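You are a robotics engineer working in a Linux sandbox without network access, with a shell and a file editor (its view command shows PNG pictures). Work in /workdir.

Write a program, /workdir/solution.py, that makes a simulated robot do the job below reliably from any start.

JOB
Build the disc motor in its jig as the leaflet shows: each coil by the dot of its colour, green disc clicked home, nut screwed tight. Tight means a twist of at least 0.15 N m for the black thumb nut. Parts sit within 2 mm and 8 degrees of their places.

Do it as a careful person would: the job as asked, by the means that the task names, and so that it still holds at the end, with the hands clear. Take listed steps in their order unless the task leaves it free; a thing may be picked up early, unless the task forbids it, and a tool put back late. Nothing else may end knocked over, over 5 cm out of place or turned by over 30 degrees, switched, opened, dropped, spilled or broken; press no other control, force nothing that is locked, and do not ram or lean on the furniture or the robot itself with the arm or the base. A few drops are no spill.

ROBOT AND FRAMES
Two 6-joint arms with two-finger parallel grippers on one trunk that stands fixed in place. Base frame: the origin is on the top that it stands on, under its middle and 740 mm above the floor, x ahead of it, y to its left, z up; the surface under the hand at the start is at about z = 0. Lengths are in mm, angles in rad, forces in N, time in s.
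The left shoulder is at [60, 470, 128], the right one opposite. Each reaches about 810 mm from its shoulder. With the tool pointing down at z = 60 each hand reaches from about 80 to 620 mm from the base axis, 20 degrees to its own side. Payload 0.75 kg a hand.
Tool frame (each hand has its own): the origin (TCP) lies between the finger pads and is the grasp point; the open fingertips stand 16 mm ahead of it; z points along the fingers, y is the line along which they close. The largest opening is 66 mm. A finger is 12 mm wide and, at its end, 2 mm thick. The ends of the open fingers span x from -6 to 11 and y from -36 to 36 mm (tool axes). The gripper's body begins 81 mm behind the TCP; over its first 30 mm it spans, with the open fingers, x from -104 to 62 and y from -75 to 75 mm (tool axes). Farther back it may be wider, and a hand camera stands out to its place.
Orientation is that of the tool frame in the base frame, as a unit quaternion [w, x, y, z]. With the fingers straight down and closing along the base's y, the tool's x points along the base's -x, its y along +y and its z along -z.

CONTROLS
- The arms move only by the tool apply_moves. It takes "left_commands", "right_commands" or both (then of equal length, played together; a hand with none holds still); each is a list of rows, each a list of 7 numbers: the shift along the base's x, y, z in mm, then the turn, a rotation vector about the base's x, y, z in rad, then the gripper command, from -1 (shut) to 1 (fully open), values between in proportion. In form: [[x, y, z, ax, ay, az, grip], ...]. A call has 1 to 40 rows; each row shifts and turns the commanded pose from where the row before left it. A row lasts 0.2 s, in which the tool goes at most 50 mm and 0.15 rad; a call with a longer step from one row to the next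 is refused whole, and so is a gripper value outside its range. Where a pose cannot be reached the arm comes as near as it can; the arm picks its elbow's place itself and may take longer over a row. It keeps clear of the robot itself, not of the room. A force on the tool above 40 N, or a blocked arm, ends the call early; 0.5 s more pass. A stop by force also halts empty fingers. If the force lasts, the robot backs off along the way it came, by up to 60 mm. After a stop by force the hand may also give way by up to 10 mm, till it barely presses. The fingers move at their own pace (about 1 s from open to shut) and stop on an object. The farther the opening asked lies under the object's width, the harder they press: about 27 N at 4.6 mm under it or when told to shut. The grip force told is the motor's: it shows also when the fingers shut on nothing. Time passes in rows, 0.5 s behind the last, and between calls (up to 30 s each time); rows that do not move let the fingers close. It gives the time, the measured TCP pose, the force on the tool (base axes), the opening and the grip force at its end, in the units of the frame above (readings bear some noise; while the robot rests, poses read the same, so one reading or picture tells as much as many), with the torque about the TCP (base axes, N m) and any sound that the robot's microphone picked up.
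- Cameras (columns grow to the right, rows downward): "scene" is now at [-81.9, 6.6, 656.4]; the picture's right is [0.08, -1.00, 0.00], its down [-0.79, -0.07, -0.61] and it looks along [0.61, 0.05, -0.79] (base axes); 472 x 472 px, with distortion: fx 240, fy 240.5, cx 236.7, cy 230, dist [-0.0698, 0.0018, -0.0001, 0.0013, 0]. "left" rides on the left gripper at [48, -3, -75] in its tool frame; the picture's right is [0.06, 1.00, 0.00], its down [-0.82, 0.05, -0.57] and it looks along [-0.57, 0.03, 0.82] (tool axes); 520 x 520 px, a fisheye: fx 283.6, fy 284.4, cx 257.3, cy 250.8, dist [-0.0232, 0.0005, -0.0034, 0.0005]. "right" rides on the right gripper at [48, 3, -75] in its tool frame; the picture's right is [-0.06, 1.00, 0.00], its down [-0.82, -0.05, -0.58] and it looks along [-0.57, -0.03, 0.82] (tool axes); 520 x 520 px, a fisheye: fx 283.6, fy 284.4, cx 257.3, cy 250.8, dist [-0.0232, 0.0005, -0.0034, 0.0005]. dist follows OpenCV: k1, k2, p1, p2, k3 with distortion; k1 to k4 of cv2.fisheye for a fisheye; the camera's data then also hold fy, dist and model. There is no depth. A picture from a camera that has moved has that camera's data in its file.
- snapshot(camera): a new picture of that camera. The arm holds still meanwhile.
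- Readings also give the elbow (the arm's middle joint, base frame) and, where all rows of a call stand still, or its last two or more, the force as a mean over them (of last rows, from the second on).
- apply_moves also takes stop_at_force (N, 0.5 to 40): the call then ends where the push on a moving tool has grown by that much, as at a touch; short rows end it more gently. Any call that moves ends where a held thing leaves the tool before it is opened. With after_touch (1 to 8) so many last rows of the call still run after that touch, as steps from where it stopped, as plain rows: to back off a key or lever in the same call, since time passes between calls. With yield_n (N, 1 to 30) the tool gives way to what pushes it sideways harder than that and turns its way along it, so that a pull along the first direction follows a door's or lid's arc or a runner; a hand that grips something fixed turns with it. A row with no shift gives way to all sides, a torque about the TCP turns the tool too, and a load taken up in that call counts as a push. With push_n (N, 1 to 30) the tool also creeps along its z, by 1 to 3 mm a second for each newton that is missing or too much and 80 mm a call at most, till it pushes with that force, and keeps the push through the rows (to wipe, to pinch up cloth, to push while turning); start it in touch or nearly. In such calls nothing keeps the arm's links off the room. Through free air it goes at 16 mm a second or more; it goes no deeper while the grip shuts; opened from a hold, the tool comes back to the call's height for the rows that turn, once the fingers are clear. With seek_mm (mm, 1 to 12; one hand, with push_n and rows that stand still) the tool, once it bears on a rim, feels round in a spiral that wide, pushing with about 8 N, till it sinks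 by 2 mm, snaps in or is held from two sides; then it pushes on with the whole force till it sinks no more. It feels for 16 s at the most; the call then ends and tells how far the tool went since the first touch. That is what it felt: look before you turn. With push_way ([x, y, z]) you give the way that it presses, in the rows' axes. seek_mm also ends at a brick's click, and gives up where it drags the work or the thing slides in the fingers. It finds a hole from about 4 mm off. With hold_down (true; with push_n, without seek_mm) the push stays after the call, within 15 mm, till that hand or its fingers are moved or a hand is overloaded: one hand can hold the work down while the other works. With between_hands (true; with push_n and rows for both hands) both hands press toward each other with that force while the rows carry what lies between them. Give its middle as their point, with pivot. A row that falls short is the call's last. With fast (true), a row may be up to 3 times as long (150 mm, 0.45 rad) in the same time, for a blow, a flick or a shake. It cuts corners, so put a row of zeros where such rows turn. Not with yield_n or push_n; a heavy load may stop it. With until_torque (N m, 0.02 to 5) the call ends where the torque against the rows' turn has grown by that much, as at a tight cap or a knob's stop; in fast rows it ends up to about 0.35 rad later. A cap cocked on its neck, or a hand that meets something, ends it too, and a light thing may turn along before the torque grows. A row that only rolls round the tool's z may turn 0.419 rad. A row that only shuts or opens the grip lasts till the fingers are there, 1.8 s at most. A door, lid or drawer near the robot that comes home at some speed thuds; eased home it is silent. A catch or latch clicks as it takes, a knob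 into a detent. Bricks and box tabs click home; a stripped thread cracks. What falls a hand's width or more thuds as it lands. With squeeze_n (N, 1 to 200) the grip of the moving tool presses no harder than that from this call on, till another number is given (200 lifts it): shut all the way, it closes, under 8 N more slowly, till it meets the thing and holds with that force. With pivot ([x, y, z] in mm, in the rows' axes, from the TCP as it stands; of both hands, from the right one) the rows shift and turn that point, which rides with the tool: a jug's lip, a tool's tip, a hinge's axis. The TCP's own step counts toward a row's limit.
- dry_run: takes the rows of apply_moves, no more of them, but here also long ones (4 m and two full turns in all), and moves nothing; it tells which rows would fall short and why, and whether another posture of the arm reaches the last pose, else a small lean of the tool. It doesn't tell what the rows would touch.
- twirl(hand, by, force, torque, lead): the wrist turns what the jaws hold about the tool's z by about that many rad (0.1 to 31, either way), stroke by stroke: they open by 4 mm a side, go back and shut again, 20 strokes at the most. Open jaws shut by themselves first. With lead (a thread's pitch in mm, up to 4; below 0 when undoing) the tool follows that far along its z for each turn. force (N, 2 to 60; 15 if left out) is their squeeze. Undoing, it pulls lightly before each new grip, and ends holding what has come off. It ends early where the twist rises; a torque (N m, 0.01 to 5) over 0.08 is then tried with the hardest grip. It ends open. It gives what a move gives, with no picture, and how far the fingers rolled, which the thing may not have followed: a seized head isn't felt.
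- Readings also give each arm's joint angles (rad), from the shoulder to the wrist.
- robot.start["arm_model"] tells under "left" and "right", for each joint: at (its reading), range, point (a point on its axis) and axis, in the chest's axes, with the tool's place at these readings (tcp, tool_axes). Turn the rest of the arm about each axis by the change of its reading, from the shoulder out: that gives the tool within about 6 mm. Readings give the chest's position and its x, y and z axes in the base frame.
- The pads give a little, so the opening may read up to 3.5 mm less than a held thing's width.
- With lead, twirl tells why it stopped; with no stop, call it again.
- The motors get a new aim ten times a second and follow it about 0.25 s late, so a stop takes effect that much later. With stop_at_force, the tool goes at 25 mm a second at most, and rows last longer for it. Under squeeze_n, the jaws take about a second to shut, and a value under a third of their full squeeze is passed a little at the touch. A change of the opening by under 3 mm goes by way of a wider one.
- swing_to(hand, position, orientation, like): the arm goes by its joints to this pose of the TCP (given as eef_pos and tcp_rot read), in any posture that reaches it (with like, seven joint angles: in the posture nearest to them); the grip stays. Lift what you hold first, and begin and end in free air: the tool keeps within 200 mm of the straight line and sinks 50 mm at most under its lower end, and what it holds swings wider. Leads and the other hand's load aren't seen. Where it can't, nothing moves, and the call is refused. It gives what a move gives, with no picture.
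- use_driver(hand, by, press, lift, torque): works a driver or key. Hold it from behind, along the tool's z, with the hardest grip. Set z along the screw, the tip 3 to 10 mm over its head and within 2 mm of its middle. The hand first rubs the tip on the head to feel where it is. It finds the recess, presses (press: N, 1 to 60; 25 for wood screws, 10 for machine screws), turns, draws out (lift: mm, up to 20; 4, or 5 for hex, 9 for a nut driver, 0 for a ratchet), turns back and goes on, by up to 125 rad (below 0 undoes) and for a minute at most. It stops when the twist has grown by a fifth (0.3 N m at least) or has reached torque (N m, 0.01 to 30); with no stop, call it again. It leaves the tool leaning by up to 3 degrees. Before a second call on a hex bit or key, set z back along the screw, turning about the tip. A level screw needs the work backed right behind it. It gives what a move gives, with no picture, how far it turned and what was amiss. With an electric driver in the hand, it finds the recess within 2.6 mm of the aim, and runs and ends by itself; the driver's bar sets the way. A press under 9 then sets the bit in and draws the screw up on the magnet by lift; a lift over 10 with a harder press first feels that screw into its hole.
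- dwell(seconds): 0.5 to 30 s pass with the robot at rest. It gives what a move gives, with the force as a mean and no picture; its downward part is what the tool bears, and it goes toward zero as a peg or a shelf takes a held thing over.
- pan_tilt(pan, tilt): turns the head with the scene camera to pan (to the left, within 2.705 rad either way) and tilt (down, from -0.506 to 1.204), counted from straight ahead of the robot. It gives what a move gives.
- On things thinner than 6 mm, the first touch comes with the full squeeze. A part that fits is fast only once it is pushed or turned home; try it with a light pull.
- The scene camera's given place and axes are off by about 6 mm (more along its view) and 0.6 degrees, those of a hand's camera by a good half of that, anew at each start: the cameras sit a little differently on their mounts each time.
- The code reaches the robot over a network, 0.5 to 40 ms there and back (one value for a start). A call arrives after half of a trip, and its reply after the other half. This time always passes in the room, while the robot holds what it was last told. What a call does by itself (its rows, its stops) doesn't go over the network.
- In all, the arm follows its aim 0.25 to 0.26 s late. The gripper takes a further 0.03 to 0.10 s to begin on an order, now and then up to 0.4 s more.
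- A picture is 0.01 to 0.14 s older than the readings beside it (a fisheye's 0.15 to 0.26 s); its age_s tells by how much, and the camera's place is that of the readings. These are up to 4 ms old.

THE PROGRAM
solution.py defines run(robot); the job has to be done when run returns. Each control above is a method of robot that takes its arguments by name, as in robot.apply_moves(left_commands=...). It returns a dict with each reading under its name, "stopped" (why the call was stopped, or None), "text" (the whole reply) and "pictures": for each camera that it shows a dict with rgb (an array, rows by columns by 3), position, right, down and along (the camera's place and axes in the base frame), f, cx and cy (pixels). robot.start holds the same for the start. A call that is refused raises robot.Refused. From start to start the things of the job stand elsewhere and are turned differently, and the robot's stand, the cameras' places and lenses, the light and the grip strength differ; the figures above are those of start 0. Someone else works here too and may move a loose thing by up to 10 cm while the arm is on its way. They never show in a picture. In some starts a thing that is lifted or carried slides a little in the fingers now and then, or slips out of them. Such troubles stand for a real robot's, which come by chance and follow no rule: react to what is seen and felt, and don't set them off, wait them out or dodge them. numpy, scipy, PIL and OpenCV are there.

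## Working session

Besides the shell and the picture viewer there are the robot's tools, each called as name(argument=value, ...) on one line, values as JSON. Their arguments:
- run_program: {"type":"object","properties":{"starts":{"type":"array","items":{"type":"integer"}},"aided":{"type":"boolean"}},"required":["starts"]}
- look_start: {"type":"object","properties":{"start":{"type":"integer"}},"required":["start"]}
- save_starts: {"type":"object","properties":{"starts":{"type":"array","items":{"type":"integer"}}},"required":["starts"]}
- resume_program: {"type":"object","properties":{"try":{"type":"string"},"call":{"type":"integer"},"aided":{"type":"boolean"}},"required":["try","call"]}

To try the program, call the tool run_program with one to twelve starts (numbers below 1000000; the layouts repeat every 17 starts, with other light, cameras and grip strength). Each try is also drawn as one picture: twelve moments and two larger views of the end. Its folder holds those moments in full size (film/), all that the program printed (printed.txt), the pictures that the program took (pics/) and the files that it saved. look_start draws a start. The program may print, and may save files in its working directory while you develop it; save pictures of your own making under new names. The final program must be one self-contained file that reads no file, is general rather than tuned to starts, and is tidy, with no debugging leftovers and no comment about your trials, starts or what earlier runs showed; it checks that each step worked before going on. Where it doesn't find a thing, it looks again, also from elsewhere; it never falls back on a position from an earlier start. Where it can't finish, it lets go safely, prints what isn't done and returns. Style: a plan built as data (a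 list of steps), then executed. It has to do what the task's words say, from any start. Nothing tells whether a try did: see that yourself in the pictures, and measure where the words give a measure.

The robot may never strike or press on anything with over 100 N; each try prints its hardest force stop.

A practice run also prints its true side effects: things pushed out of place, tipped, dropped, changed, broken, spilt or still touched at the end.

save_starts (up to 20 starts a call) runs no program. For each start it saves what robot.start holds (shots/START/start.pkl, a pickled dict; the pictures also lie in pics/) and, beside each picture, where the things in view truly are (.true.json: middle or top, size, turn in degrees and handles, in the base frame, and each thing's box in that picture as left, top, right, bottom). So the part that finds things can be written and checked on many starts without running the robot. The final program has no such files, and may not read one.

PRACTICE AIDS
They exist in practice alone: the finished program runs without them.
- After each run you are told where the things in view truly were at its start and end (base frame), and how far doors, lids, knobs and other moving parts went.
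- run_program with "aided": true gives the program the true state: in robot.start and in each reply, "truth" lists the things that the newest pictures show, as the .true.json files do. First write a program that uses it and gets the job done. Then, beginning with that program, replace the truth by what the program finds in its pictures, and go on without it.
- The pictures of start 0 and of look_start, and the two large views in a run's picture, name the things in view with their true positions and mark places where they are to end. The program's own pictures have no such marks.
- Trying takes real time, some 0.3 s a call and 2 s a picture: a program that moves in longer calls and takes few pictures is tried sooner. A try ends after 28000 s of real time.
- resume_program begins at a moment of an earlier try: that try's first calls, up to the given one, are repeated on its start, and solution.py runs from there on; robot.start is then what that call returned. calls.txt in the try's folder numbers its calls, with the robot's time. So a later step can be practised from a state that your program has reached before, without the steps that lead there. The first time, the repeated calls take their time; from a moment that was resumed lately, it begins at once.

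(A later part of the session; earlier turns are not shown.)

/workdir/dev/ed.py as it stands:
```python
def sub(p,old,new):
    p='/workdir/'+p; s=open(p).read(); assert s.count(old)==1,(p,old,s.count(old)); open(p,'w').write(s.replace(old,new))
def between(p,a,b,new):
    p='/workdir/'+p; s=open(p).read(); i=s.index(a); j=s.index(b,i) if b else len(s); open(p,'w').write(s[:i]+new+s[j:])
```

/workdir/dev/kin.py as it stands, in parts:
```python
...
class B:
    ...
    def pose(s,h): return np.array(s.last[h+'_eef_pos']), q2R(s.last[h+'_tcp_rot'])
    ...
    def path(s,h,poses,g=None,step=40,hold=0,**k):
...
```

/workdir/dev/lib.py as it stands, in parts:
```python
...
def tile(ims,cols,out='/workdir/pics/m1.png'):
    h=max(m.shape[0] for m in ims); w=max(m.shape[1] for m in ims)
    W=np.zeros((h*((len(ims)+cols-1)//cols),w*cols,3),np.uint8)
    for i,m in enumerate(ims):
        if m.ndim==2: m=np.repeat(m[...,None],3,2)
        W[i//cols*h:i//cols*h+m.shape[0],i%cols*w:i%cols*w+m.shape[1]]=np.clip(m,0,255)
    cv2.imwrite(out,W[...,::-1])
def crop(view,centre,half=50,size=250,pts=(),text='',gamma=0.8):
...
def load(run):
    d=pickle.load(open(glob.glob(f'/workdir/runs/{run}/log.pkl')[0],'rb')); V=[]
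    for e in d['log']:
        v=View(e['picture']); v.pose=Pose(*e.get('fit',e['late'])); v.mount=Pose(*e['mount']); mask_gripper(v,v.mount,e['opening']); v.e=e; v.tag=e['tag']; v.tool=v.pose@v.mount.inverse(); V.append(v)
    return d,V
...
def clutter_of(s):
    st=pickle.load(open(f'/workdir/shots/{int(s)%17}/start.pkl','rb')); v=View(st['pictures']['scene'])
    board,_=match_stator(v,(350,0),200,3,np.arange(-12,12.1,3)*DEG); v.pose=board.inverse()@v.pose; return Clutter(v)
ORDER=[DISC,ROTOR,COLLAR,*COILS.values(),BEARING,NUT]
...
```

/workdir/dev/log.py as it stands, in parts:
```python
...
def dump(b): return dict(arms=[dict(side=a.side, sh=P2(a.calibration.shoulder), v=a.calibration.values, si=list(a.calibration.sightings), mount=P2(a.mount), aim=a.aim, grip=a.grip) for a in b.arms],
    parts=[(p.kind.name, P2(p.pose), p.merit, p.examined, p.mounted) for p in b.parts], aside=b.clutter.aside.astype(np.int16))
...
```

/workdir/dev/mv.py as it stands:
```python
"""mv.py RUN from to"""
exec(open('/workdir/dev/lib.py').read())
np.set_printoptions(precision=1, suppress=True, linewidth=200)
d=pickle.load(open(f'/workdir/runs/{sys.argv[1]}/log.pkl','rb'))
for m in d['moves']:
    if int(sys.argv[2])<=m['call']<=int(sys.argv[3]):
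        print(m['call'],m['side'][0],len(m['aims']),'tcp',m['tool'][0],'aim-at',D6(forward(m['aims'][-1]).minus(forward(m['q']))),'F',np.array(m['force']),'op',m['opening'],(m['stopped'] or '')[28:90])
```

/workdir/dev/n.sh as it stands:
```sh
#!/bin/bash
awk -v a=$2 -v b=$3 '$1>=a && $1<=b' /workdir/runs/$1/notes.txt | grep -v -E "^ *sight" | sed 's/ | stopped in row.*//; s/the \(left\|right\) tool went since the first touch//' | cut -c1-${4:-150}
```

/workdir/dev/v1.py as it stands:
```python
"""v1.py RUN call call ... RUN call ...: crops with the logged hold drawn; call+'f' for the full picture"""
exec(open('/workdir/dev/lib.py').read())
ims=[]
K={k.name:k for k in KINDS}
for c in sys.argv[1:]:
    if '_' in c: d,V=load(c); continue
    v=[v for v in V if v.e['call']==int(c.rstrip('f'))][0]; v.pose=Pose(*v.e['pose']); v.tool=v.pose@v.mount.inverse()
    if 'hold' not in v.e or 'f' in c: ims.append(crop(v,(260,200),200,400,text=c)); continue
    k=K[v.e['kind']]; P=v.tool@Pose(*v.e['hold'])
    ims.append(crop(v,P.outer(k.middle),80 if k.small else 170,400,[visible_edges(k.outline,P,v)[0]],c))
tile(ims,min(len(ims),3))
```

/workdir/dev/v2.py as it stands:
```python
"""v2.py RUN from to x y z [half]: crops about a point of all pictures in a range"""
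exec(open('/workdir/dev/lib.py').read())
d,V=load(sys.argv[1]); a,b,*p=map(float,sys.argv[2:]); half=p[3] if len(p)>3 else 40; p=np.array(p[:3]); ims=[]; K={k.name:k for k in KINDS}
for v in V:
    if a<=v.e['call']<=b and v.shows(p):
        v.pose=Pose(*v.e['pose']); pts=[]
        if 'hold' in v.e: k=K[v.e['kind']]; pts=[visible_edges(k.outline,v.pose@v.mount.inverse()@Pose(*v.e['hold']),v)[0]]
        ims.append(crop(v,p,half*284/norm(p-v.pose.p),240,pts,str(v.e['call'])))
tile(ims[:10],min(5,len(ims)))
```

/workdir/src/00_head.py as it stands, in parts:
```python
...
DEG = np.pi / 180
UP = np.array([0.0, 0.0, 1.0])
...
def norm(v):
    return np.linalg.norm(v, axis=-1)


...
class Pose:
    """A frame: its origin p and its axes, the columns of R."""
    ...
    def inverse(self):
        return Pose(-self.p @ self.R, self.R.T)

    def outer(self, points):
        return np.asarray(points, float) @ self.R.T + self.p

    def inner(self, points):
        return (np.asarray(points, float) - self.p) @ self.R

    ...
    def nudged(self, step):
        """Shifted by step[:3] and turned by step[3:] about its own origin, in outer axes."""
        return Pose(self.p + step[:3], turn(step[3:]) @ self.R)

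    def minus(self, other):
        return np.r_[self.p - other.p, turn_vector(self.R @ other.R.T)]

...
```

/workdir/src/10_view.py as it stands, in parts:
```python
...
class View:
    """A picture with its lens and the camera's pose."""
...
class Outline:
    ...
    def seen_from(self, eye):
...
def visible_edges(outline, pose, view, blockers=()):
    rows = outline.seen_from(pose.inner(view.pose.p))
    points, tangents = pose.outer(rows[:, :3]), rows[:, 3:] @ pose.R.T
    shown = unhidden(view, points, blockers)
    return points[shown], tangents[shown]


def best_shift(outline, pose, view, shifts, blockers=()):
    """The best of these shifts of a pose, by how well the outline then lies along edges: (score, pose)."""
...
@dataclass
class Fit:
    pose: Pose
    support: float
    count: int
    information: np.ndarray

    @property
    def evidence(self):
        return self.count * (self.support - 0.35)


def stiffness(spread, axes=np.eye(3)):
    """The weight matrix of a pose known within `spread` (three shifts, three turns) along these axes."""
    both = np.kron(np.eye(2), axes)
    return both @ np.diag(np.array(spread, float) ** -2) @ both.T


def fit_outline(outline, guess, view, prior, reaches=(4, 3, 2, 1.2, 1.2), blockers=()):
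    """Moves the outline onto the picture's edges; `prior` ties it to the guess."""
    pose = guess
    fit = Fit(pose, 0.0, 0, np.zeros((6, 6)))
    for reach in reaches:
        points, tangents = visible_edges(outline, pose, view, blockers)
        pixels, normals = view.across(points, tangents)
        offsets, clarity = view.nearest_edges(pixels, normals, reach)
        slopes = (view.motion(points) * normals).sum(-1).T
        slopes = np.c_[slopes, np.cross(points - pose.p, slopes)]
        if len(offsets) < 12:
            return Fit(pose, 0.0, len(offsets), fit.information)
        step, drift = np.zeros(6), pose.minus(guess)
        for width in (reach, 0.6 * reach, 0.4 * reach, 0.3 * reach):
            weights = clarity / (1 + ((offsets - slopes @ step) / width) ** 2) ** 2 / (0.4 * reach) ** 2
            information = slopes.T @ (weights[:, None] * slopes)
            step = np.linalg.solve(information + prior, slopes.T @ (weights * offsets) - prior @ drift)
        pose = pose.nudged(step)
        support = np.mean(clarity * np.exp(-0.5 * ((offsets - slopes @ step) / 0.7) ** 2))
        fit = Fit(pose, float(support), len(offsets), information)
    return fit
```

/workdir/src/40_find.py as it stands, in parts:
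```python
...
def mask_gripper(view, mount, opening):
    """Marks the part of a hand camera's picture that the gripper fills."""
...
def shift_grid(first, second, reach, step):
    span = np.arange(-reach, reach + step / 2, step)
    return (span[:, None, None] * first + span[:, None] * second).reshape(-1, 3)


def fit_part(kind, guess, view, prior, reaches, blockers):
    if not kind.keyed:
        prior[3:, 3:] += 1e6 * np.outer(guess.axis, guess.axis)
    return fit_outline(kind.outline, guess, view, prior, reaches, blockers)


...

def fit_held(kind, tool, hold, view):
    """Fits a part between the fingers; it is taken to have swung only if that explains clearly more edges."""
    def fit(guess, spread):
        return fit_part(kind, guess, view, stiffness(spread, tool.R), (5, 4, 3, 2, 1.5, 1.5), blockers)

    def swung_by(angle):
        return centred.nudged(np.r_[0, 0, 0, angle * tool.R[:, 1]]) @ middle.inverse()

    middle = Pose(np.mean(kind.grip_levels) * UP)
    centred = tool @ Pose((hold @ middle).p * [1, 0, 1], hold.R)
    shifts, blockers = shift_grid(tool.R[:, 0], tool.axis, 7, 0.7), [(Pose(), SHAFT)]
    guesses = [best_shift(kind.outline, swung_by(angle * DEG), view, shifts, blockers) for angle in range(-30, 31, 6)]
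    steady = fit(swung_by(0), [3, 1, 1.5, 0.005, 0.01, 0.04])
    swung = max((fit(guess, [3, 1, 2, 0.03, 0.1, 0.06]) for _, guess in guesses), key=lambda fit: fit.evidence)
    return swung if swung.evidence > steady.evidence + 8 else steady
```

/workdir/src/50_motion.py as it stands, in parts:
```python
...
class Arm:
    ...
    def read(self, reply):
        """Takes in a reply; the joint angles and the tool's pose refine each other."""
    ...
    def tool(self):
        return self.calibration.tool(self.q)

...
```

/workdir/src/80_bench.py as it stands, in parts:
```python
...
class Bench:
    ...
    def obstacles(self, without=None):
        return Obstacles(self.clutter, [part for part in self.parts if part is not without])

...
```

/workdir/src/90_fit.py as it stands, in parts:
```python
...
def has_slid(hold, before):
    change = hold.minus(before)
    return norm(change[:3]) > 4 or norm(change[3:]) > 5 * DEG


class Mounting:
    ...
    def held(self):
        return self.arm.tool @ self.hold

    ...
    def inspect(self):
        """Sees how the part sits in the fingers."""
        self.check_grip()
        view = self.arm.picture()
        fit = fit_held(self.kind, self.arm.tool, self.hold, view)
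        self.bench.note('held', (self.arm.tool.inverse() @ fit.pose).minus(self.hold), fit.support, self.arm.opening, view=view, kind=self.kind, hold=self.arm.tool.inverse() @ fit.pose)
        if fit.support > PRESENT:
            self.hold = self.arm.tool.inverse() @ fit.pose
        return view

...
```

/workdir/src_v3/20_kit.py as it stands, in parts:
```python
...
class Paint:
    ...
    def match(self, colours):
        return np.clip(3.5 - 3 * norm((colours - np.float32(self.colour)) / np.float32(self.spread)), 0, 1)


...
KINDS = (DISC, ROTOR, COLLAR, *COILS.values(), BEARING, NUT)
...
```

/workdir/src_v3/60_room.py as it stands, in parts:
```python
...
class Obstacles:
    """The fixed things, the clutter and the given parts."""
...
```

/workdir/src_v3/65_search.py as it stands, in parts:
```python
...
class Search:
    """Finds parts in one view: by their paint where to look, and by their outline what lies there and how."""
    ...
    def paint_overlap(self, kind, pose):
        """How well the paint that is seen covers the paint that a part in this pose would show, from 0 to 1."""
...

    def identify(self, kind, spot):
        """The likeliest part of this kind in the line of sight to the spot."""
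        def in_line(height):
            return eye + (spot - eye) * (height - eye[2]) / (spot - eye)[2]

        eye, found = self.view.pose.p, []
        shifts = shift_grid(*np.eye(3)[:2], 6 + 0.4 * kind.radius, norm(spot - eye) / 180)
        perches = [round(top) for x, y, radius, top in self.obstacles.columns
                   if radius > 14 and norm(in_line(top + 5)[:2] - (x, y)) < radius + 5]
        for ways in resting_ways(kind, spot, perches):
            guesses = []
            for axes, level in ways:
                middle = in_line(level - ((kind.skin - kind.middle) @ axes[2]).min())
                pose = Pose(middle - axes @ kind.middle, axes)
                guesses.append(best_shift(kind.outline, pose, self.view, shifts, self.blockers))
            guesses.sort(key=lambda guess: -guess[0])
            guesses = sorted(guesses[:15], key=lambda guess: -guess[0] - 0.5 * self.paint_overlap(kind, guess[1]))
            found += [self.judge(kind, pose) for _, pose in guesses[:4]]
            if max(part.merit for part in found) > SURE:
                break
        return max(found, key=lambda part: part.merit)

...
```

```bash
cd /workdir && dev/n.sh 031_start36 228 275 150; python dev/mv.py 031_start36 243 253; python dev/v1.py 031_start36 243 245 247 249 255 257; dev/n.sh 031_start42 0 110 | grep "seen\|==" | tail -8
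```

```text
  230 check [ 0.3  0.   0.4 -0.2 -0.1 -0.4] 0.69
  230 STEP blue coil 790
  230 == blue coil left 5.08 slant 34.0 True [ 69.8 179.6  24.5] [-34.6 -20.   25. ]
  233 hover [ 1.   0.2  0.7  0.5 -0.3  0.2] 0.69
  240 at part [ 0.6 -0.8  0.6  0.4 -0.5 -1. ]
  243 held [ 1.2 -0.3 -1.3  0.  -0.   1.4] 0.65 24.8
  245 held [-5.3 -0.5 -7.3  0.5 17.8 -1.1] 0.52 24.1
  245 SETBACK it slid in the fingers
  247 held [ 2.1 -0.9  7.   0.5  3.3 -2.9] 0.55 24.1
  249 held [-0.8  1.  -7.8 -0.4 17.   2. ] 0.34 24.1
  256 seen blue coil [ 89.6 183.7  24.5] 0.44 0.7 False
  256 seen bearing [-55.8  82.7  36.8] 42.22 0.52 False
  256 == blue coil left 5.09 slant 34.0 True [ 89.6 183.7  24.5] [-34.6 -20.   25. ]
  258 hover [ 0.6 -0.3  1.   0.4 -0.4 -0.6] 0.69
  264 at part [ 0.5 -0.9  0.4  0.4 -0.6 -1. ]
  267 held [ 0.1 -0.9  0.2 -0.  -0.4 -0. ] 0.63 24.8
  269 held [ 0.2  0.1 -0.3 -0.   0.1  0.2] 0.68 24.8
244 l 21 tcp [-35.4 -19.3  71.5] aim-at [ -3.2   0.2 -10.2   1.3   0.1   0.2] F [-0.2  0.5  1.9] op 24.1 
246 l 6 tcp [-34.9 -20.8  90.7] aim-at [-3.6 -2.3 12.1 -1.  -0.5 -0.6] F [ 0.3 -1.5 -2.1] op 24.1 
248 l 22 tcp [ 67.  184.   47.7] aim-at [-3.8  0.8 -9.1  0.8  0.9 -0.3] F [-1.6  2.7  4.7] op 24.1 
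250 l 4 tcp [ 66.7 174.9  51.7] aim-at [ -3.4   6.4 -29.9   1.1   1.9   0.3] F [-10.8  12.1  29.4] op 24.1 
251 l 11 tcp [ 65.8 173.9  54.7] aim-at [ -3.2   5.5 -46.4   5.3   1.8  -1.8] F [-0.8  2.1  4.7] op 24.1 : the force on the tool passed its limit at 42 N (the readings
252 l 3 tcp [ 65.8 173.9  54.7] aim-at [ 0.   0.   0.   0.1 -0.1 -0. ] F [-1.1  1.1  2.8] op 24.1 
253 l 2 tcp [ 65.9 173.8  54.6] aim-at [-0.1  0.1  0.1  0.  -0.2  0. ] F [-0.1  1.2  2.4] op 33.2 
  25 seen yellow coil [-102.8  151.3   24.4] 0.07 0.72 False
  25 seen blue coil [108.7 200.3  24.5] 0.27 0.5 False
  25 seen nut [ 30.8 308.9   6.4] 179.68 0.64 False
  27 seen blue coil [106.  201.8  24.5] 0.29 0.79 False
  31 == red coil left 0.37 slant 12.0 True [100.2  80.6  24.4] [  0. -40.  25.]
  55 == yellow coil left 1.87 slant 0.0 True [-102.8  151.3   24.4] [ 34.6 -20.   25. ]
  78 == blue coil left 0.38 slant 12.0 True [ 12.8 107.6  24.4] [34.6 20.  25. ]
  98 == red coil left 0.29 slant 12.0 True [ -6.9 213.1  24.4] [ 0. 40. 25.]Traceback (most recent call last):
  File "/workdir/dev/v1.py", line 7, in <module>
    v=[v for v in V if v.e['call']==int(c.rstrip('f'))][0]; v.pose=Pose(*v.e['pose']); v.tool=v.pose@v.mount.inverse()
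      ~~~~~~~~~~~~~~~~~~~~~~~~~~~~~~~~~~~~~~~~~~~~~~~~~^^^
IndexError: list index out of range
```

```bash
cd /workdir && cat dev/v1.py; python dev/v1.py 031_start36 243 245 247 249
```

```text
"""v1.py RUN call call ... RUN call ...: crops with the logged hold drawn; call+'f' for the full picture"""
exec(open('/workdir/dev/lib.py').read())
ims=[]
K={k.name:k for k in KINDS}
for c in sys.argv[1:]:
    if '_' in c: d,V=load(c); continue
    v=[v for v in V if v.e['call']==int(c.rstrip('f'))][0]; v.pose=Pose(*v.e['pose']); v.tool=v.pose@v.mount.inverse()
    if 'hold' not in v.e or 'f' in c: ims.append(crop(v,(260,200),200,400,text=c)); continue
    k=K[v.e['kind']]; P=v.tool@Pose(*v.e['hold'])
    ims.append(crop(v,P.outer(k.middle),80 if k.small else 170,400,[visible_edges(k.outline,P,v)[0]],c))
tile(ims,min(len(ims),3))
```

View /workdir/pics/m1.png

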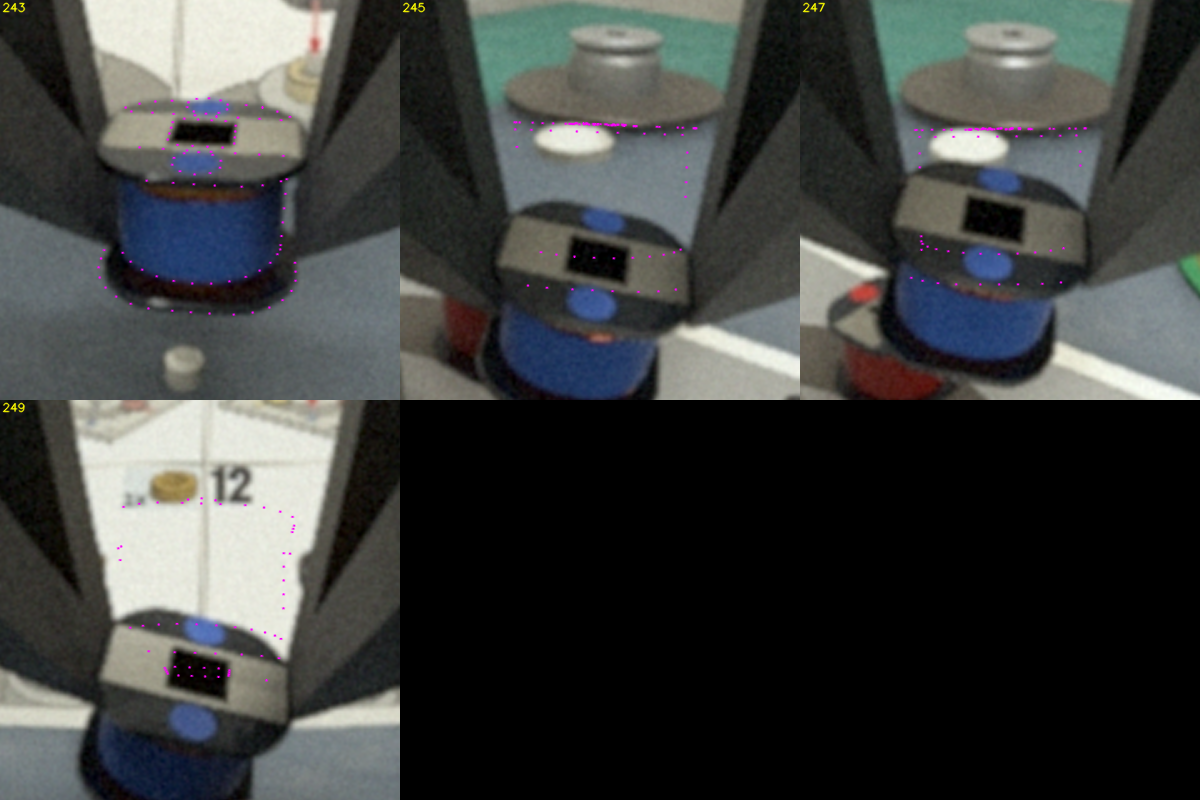

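```bash
cd /workdir && cat > dev/g1.py <<'E'
exec(open('/workdir/dev/lib.py').read())
import os,re
out=[]
for r in sorted(glob.glob('/workdir/runs/02[5689]*')+glob.glob('/workdir/runs/03[1-9]*')):
    if not os.path.exists(r+'/log.pkl'): continue
    d=pickle.load(open(r+'/log.pkl','rb')); E={e['call']:e for e in d['log']}
    for l in open(r+'/notes.txt'):
        m=re.match(r'\s*(\d+) held \[(.*)\] (\S+) (\S+)',l)
        if m and int(m[1]) in E and 'hold' in E[int(m[1])]:
            e=dict(E[int(m[1])]); ch=np.array(m[2].split(),float)/[1,1,1,57.3,57.3,57.3]
            h=Pose(*e['hold']).nudged(-ch); e.update(run=os.path.basename(r),before=(h.p,h.R),change=ch,support=float(m[3]),truth=None)
            e['odd']=bool(norm(ch[:3])>3 or norm(ch[3:])>4*DEG or e['support']<0.5)
            if e['odd'] or hash((e['call'],len(r)))%6==0 or 'coil' not in e['kind'] and e['call']%3==0: out.append(e)
pickle.dump(out,open('/workdir/dev/held.pkl','wb')); print(len(out),sum(e['odd'] for e in out))
K={k.name:k for k in KINDS}; ims=[]
for e in out:
    if e['odd']:
        v=View(e['picture']); v.pose=Pose(*e['mount']); k=K[e['kind']]; P=Pose(*e['hold']); rows=k.outline.seen_from(P.inner(v.pose.p))
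        ims.append(crop(v,np.array([0,0,16.]),75 if k.small else 170,170,[P.outer(rows[:,:3])],f"{e['run'][1:3]}_{e['run'][9:]} {e['call']} {e['support']}"))
tile(ims,9)
E
python dev/g1.py
```

```text
614 144
```

View /workdir/pics/m1.png

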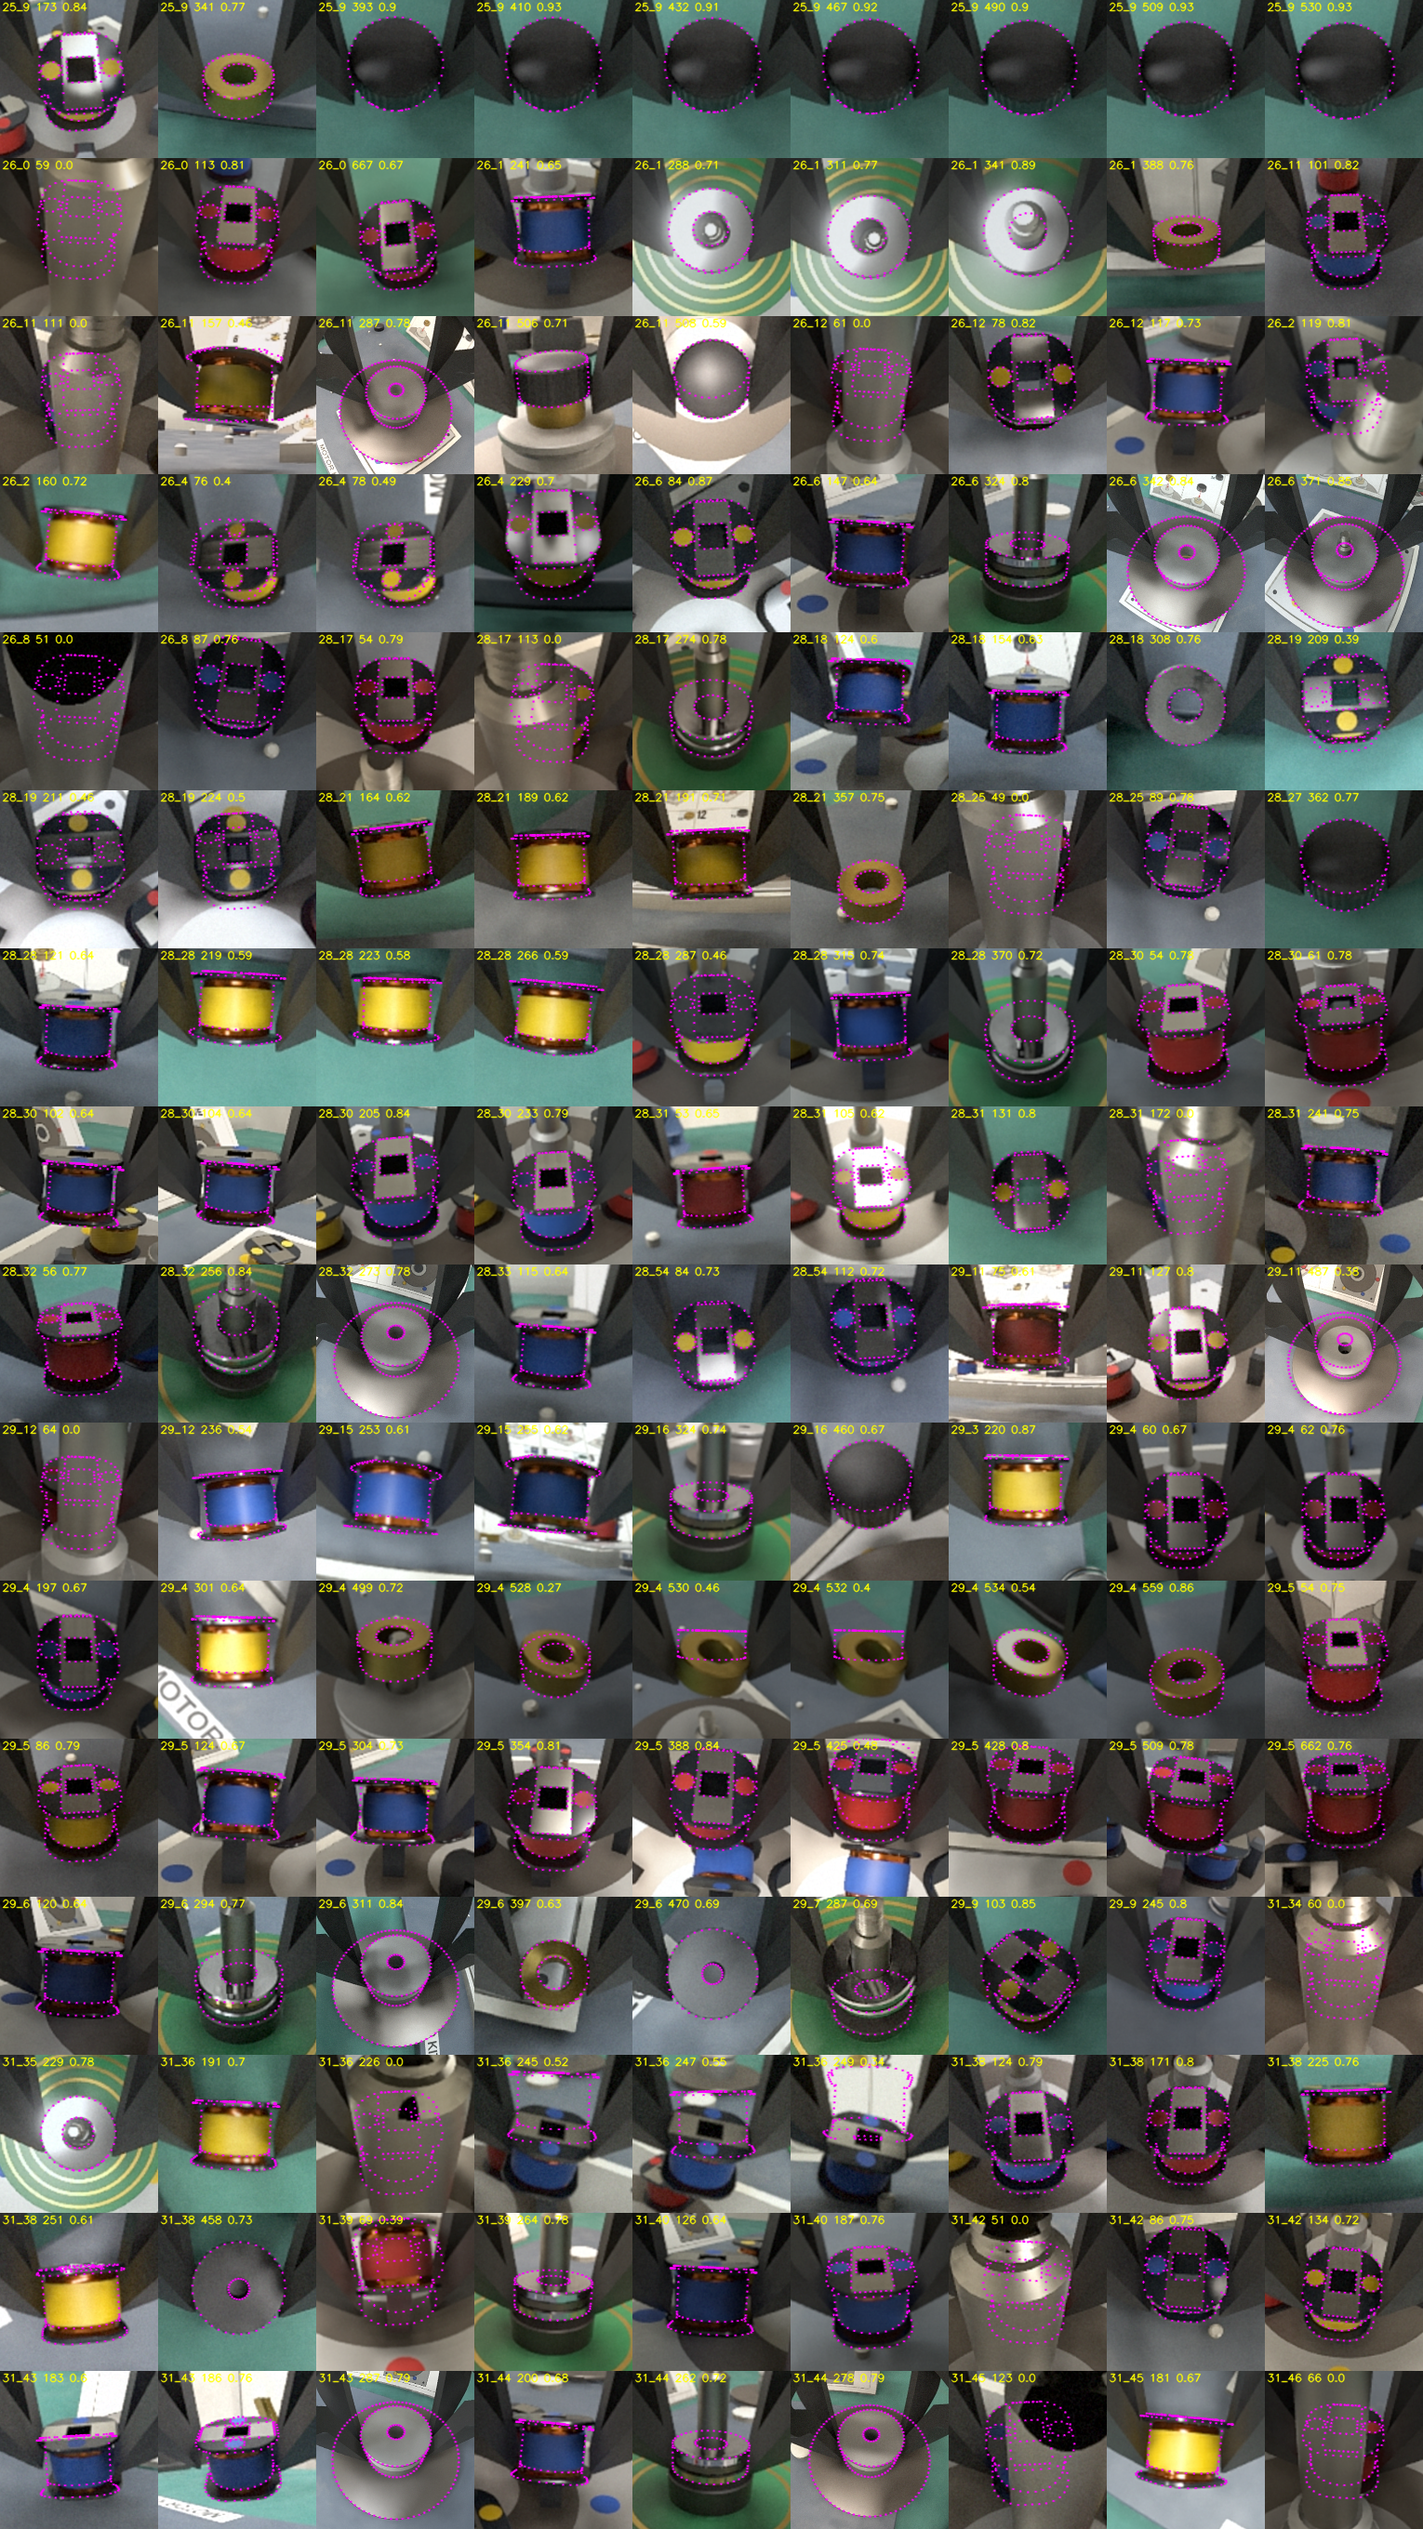

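```bash
cd /workdir && dev/n.sh 031_start39 55 85 | cut -c1-90; python - <<'E'
exec(open('/workdir/dev/ed.py').read())
between('src/10_view.py','class Fit:','def stiffness','''class Fit:
    """A fitted pose, with the pixels of its edge points and how well each lies on an edge (0 to 1)."""
    pose: Pose
    pixels: np.ndarray
    agreement: np.ndarray
    information: np.ndarray

    @property
    def count(self):
        return len(self.pixels)

    @property
    def support(self):
        return self.agreement.sum() / max(self.count, 1)

    @cached_property
    def evidence(self):
        """What speaks for the pose less what speaks against it; points that fall together count as one."""
        crowd = np.exp(-norm(self.pixels[:, None] - self.pixels) ** 2 / 12).sum(1)
        return np.sum((self.agreement - 0.35) / crowd)


''')
sub('src/10_view.py','''    fit = Fit(pose, 0.0, 0, np.zeros((6, 6)))
''','')
sub('src/10_view.py','return Fit(pose, 0.0, len(offsets), fit.information)','return Fit(pose, pixels, np.zeros(len(pixels)), np.zeros((6, 6)))')
sub('src/10_view.py','''        support = np.mean(clarity * np.exp(-0.5 * ((offsets - slopes @ step) / 0.7) ** 2))
        fit = Fit(pose, float(support), len(offsets), information)
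    return fit''','''    return Fit(pose, pixels, clarity * np.exp(-0.5 * ((offsets - slopes @ step) / 0.7) ** 2), information)''')
between('src/40_find.py','\n\ndef fit_held',None,'')
sub('src/65_search.py','''    def identify(self''','''    def in_fingers(self, kind, tool, hold):
        """Fits a held part; it is taken to have slid or swung only if that explains the picture clearly better."""
        def fit(guess, spread):
            prior = stiffness(spread, tool.R)
            return fit_part(kind, guess, self.view, prior, (5, 4, 3, 2, 1.5, 1.5), self.blockers)

        def swung_by(angle, twist=0):
            return centred.nudged(np.r_[0, 0, 0, tool.R @ (0, angle, twist) * DEG]) @ middle.inverse()

        def worth(fit):
            return fit.evidence + 40 * self.paint_overlap(kind, fit.pose)

        middle = Pose(np.mean(kind.grip_levels) * UP)
        centred = tool @ Pose((hold @ middle).p * [1, 0, 1], hold.R)
        guesses = [best_shift(kind.outline, swung_by(angle, twist), self.view,
                              shift_grid(tool.R[:, 0], tool.axis, reach, 0.7), self.blockers)[1]
                   for angle in range(-48, 49, 8) for twist, reach in ((0, 5), (0, 15), (-10, 15), (10, 15))]
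        steady = fit(swung_by(0), [3, 1, 1.5, 0.005, 0.01, 0.04])
        swung = max((fit(guess, [3, 1, 2, 0.05, 0.1, 0.08]) for guess in guesses), key=worth)
        return swung if worth(swung) > worth(steady) + 8 else steady

    def identify(self''')
sub('src/90_fit.py','fit = fit_held(self.kind, self.arm.tool, self.hold, view)','fit = Search(view, self.bench.obstacles(self.part)).in_fingers(self.kind, self.arm.tool, self.hold)')
E
cat > dev/g2.py <<'E'
exec(open('/workdir/dev/lib.py').read())
out=pickle.load(open('/workdir/dev/held.pkl','rb')); K={k.name:k for k in KINDS}; ob=Obstacles(clutter_of(1),[])
out=[e for e in out if e['run'][:3]!='025']
def view(e):
    v=View(e['picture']); v.pose=Pose(*e['pose']); m=Pose(*e['mount']); mask_gripper(v,m,e['opening']); v.tool=v.pose@m.inverse(); return v
def one(i):
    e=out[i]; v=view(e); t=time.time(); f=Search(v,ob).in_fingers(K[e['kind']],v.tool,Pose(*e['before'])); h=v.tool.inverse()@f.pose
    return (h.p,h.R),f.support,time.time()-t
import multiprocessing as mp
with mp.Pool(2) as P: R=P.map(one,range(len(out)))
ims=[]; c=np.zeros((2,2),int); slid=lambda a,b: norm(a.minus(b)[:3])>2.5 or norm(a.minus(b)[3:])>4*DEG
for e,(h,s,t) in zip(out,R):
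    h=Pose(*h); old=Pose(*e['hold']); b=Pose(*e['before']); c[int(has_slid(old,b)),int(has_slid(h,b))]+=1
    if slid(h,old) and s>0:
        v=view(e); k=K[e['kind']]
        ims.append(crop(v,v.tool.outer([0,0,16.]),75 if k.small else 170,150,[visible_edges(k.outline,v.tool@h,v)[0]],f"{e['run'][1:3]}_{e['run'][9:]} {e['call']} {s:.2f} {norm(h.minus(b)[3:])/DEG:.0f}"))
print(c,len(ims),np.mean([r[2] for r in R])); tile(ims[:60],10)
E
python dev/g2.py
```

```text
  56 held [ 1.4  0.9 -1.2 -0.1  0.1  0.4] 0.74 23.0
  58 held [ 0.1 -0.1 -0.1 -0.  -0.2 -0.2] 0.76 23.0
  63 settled [-0.4  0.2 23.   0.4 -0.   0.1]
  63    at [-0.4  0.2 23.   0.4 -0.   0.1]
  64    at [-0.1  1.8 16.3  0.6  0.8 -0.8]
  65 SEEK : [-1.1, -2.7, -3.1]
  65    at [-0.9 -0.8 13.3  1.1  0.3 -0.9]
  66    at [-0.7  1.5  3.3 -0.   0.7 -0.3]
  67    at [-0.7  2.3  0.9 -0.   0.8 -0.5]
  69 held [ -6.9   0.3  -6.8   0.4 -18.   -0.4] 0.39 23.0
  69    at [-0.4  6.4  9.9 18.1  0.3 -0.5]
  73 check [-1.3 -2.1  5.9  1.5 -0.9  0.5] 0.62
  75 check [-0.7 -0.3  0.  -0.  -0.3 -0.2] 0.75
  75 STEP yellow coil 345
  75 == yellow coil right 0.54 slant 12.0 True [-70.3 121.4  24.5] [ 34.6 -20.   25. ]
  77 hover [ 0.9 -1.1  0.2 -0.3 -0.2  0.2] 0.74
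  85 at part [ 0.7  2.4  0.5  0.9  0.1 -0.2]Traceback (most recent call last):
  File "/workdir/dev/g2.py", line 2, in <module>
    out=pickle.load(open('/workdir/dev/held.pkl','rb')); K={k.name:k for k in KINDS}; ob=Obstacles(clutter_of(1),[])
                                                                                                   ~~~~~~~~~~^^^
  File "<string>", line 33, in clutter_of
TypeError: cannot unpack non-iterable Pose object
```

View /workdir/pics/m1.png

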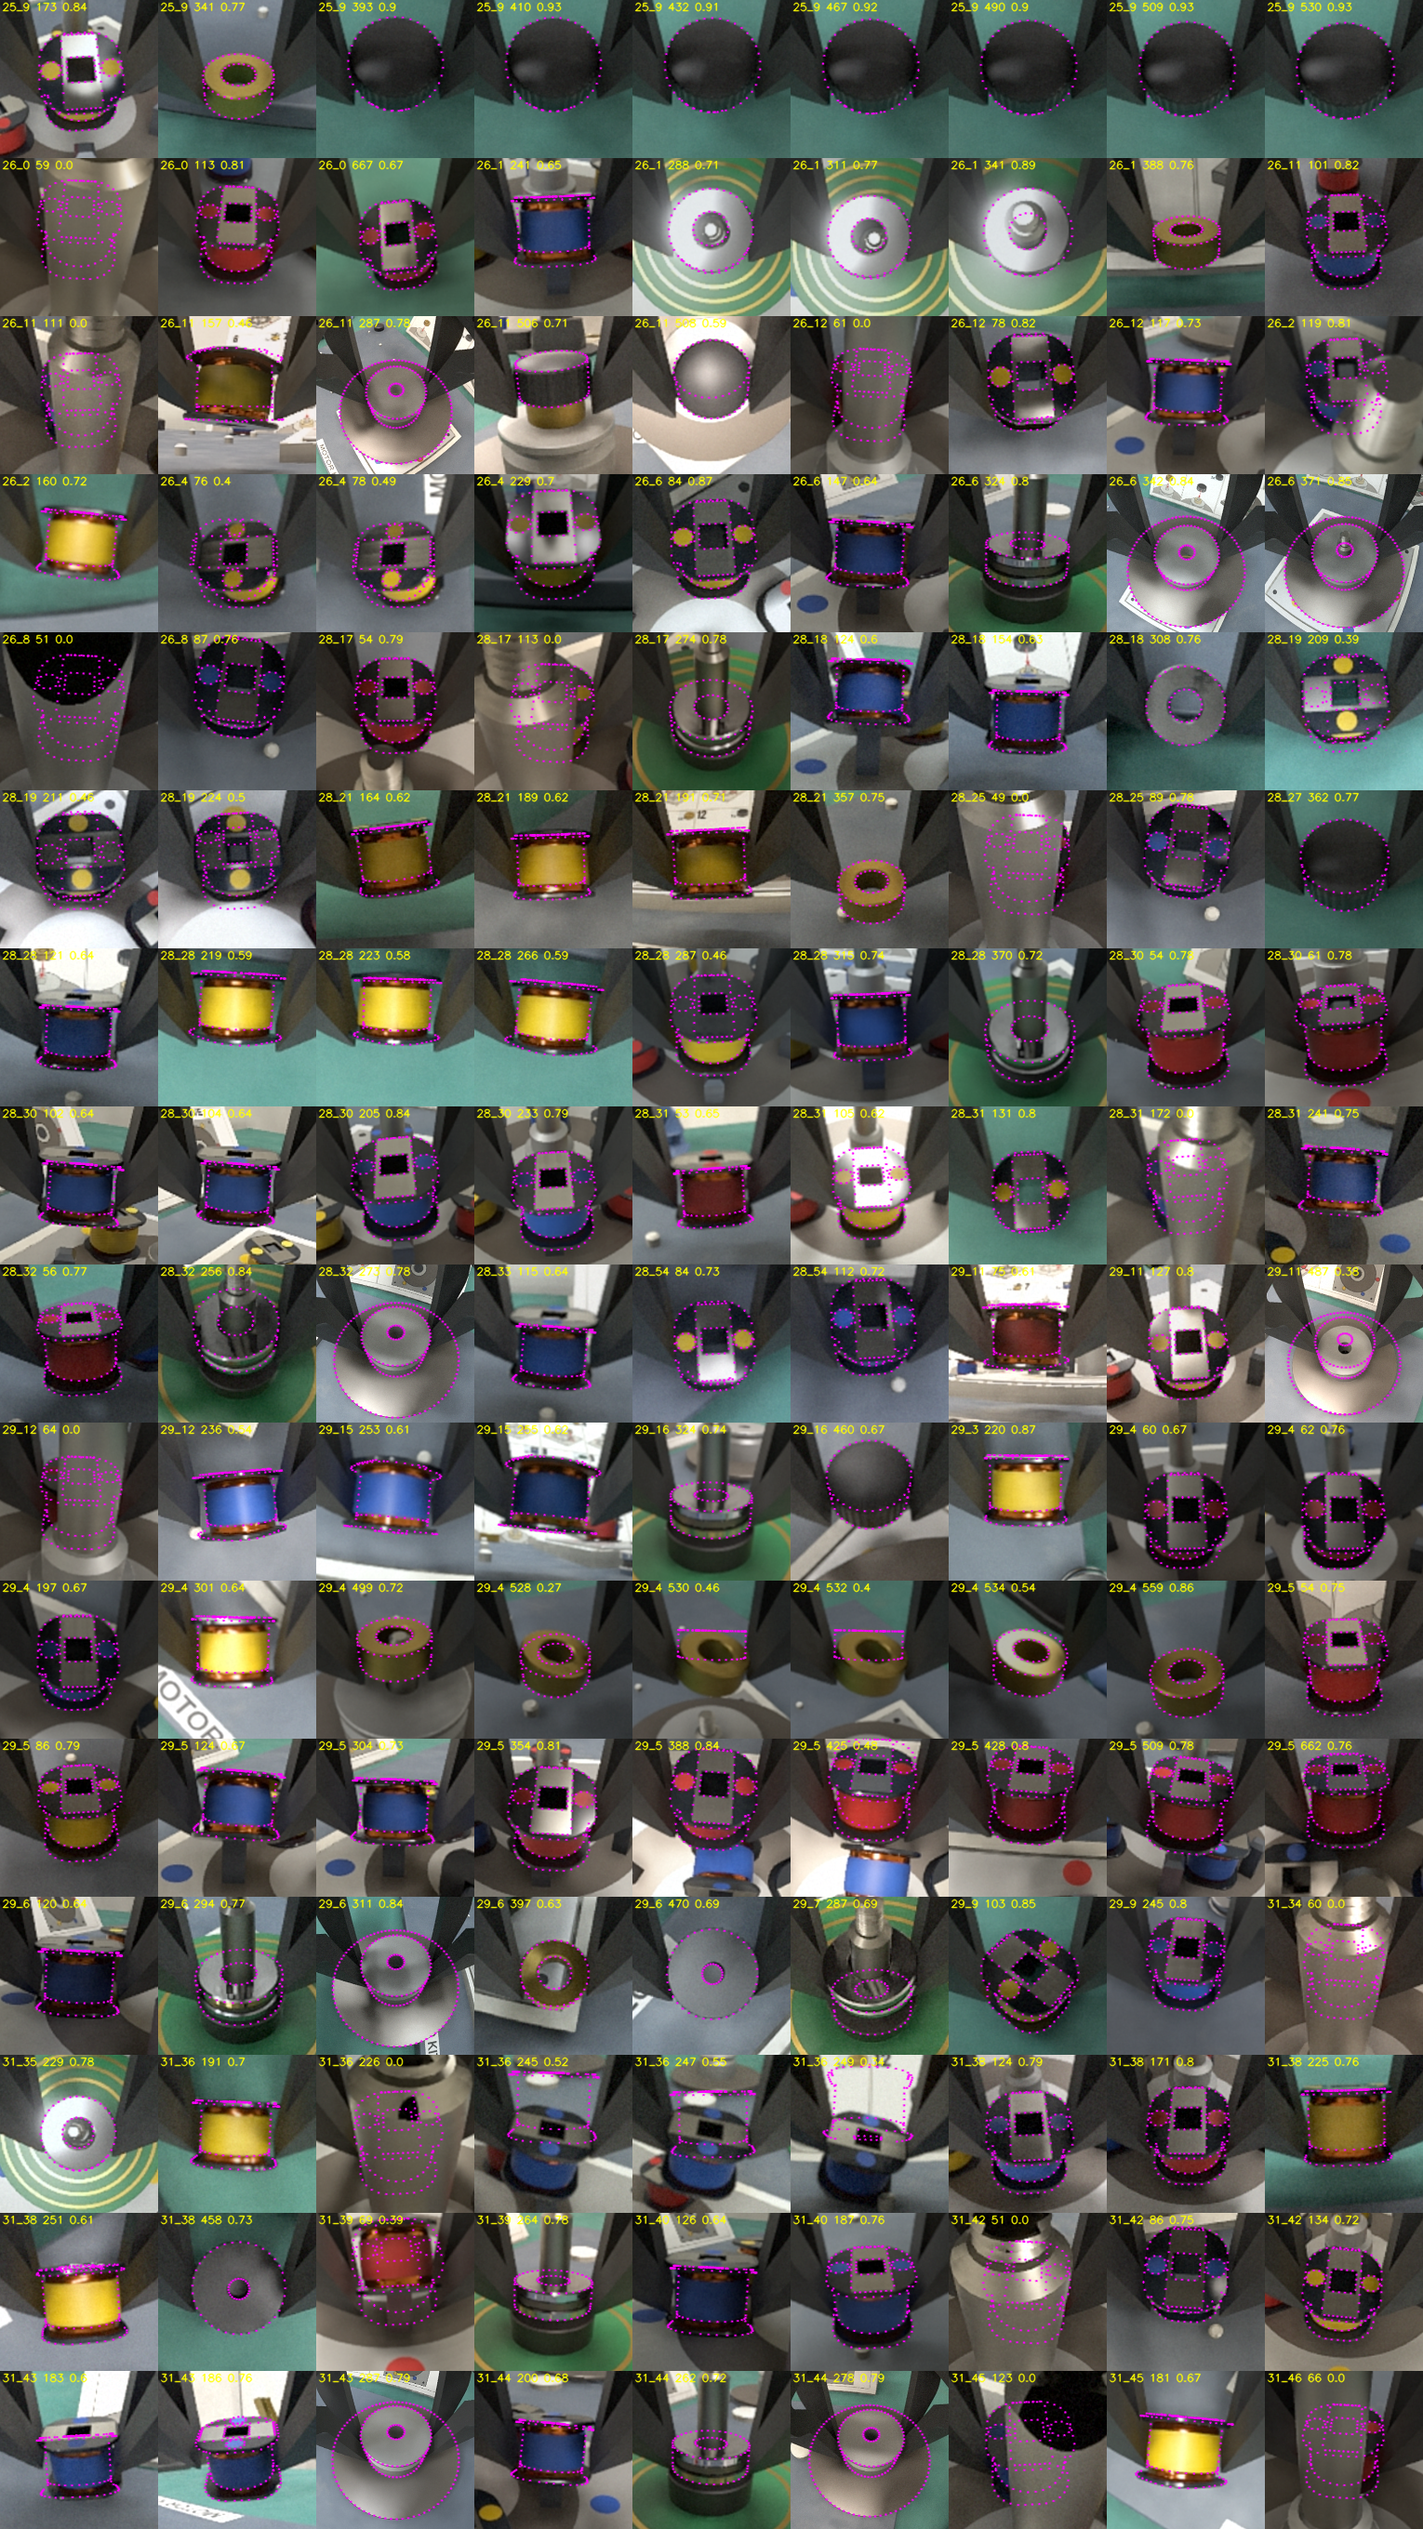

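```bash
cd /workdir && sed -i 's/board,_=match_stator/board=match_stator/' dev/lib.py && python dev/v2.py 031_start39 58 90 0 -40 35 35 && cp pics/m1.png pics/m2.png && timeout 570 python dev/g2.py
```

```text
[[468  14]
 [ 25  63]] 62 1.1455267989844606
```

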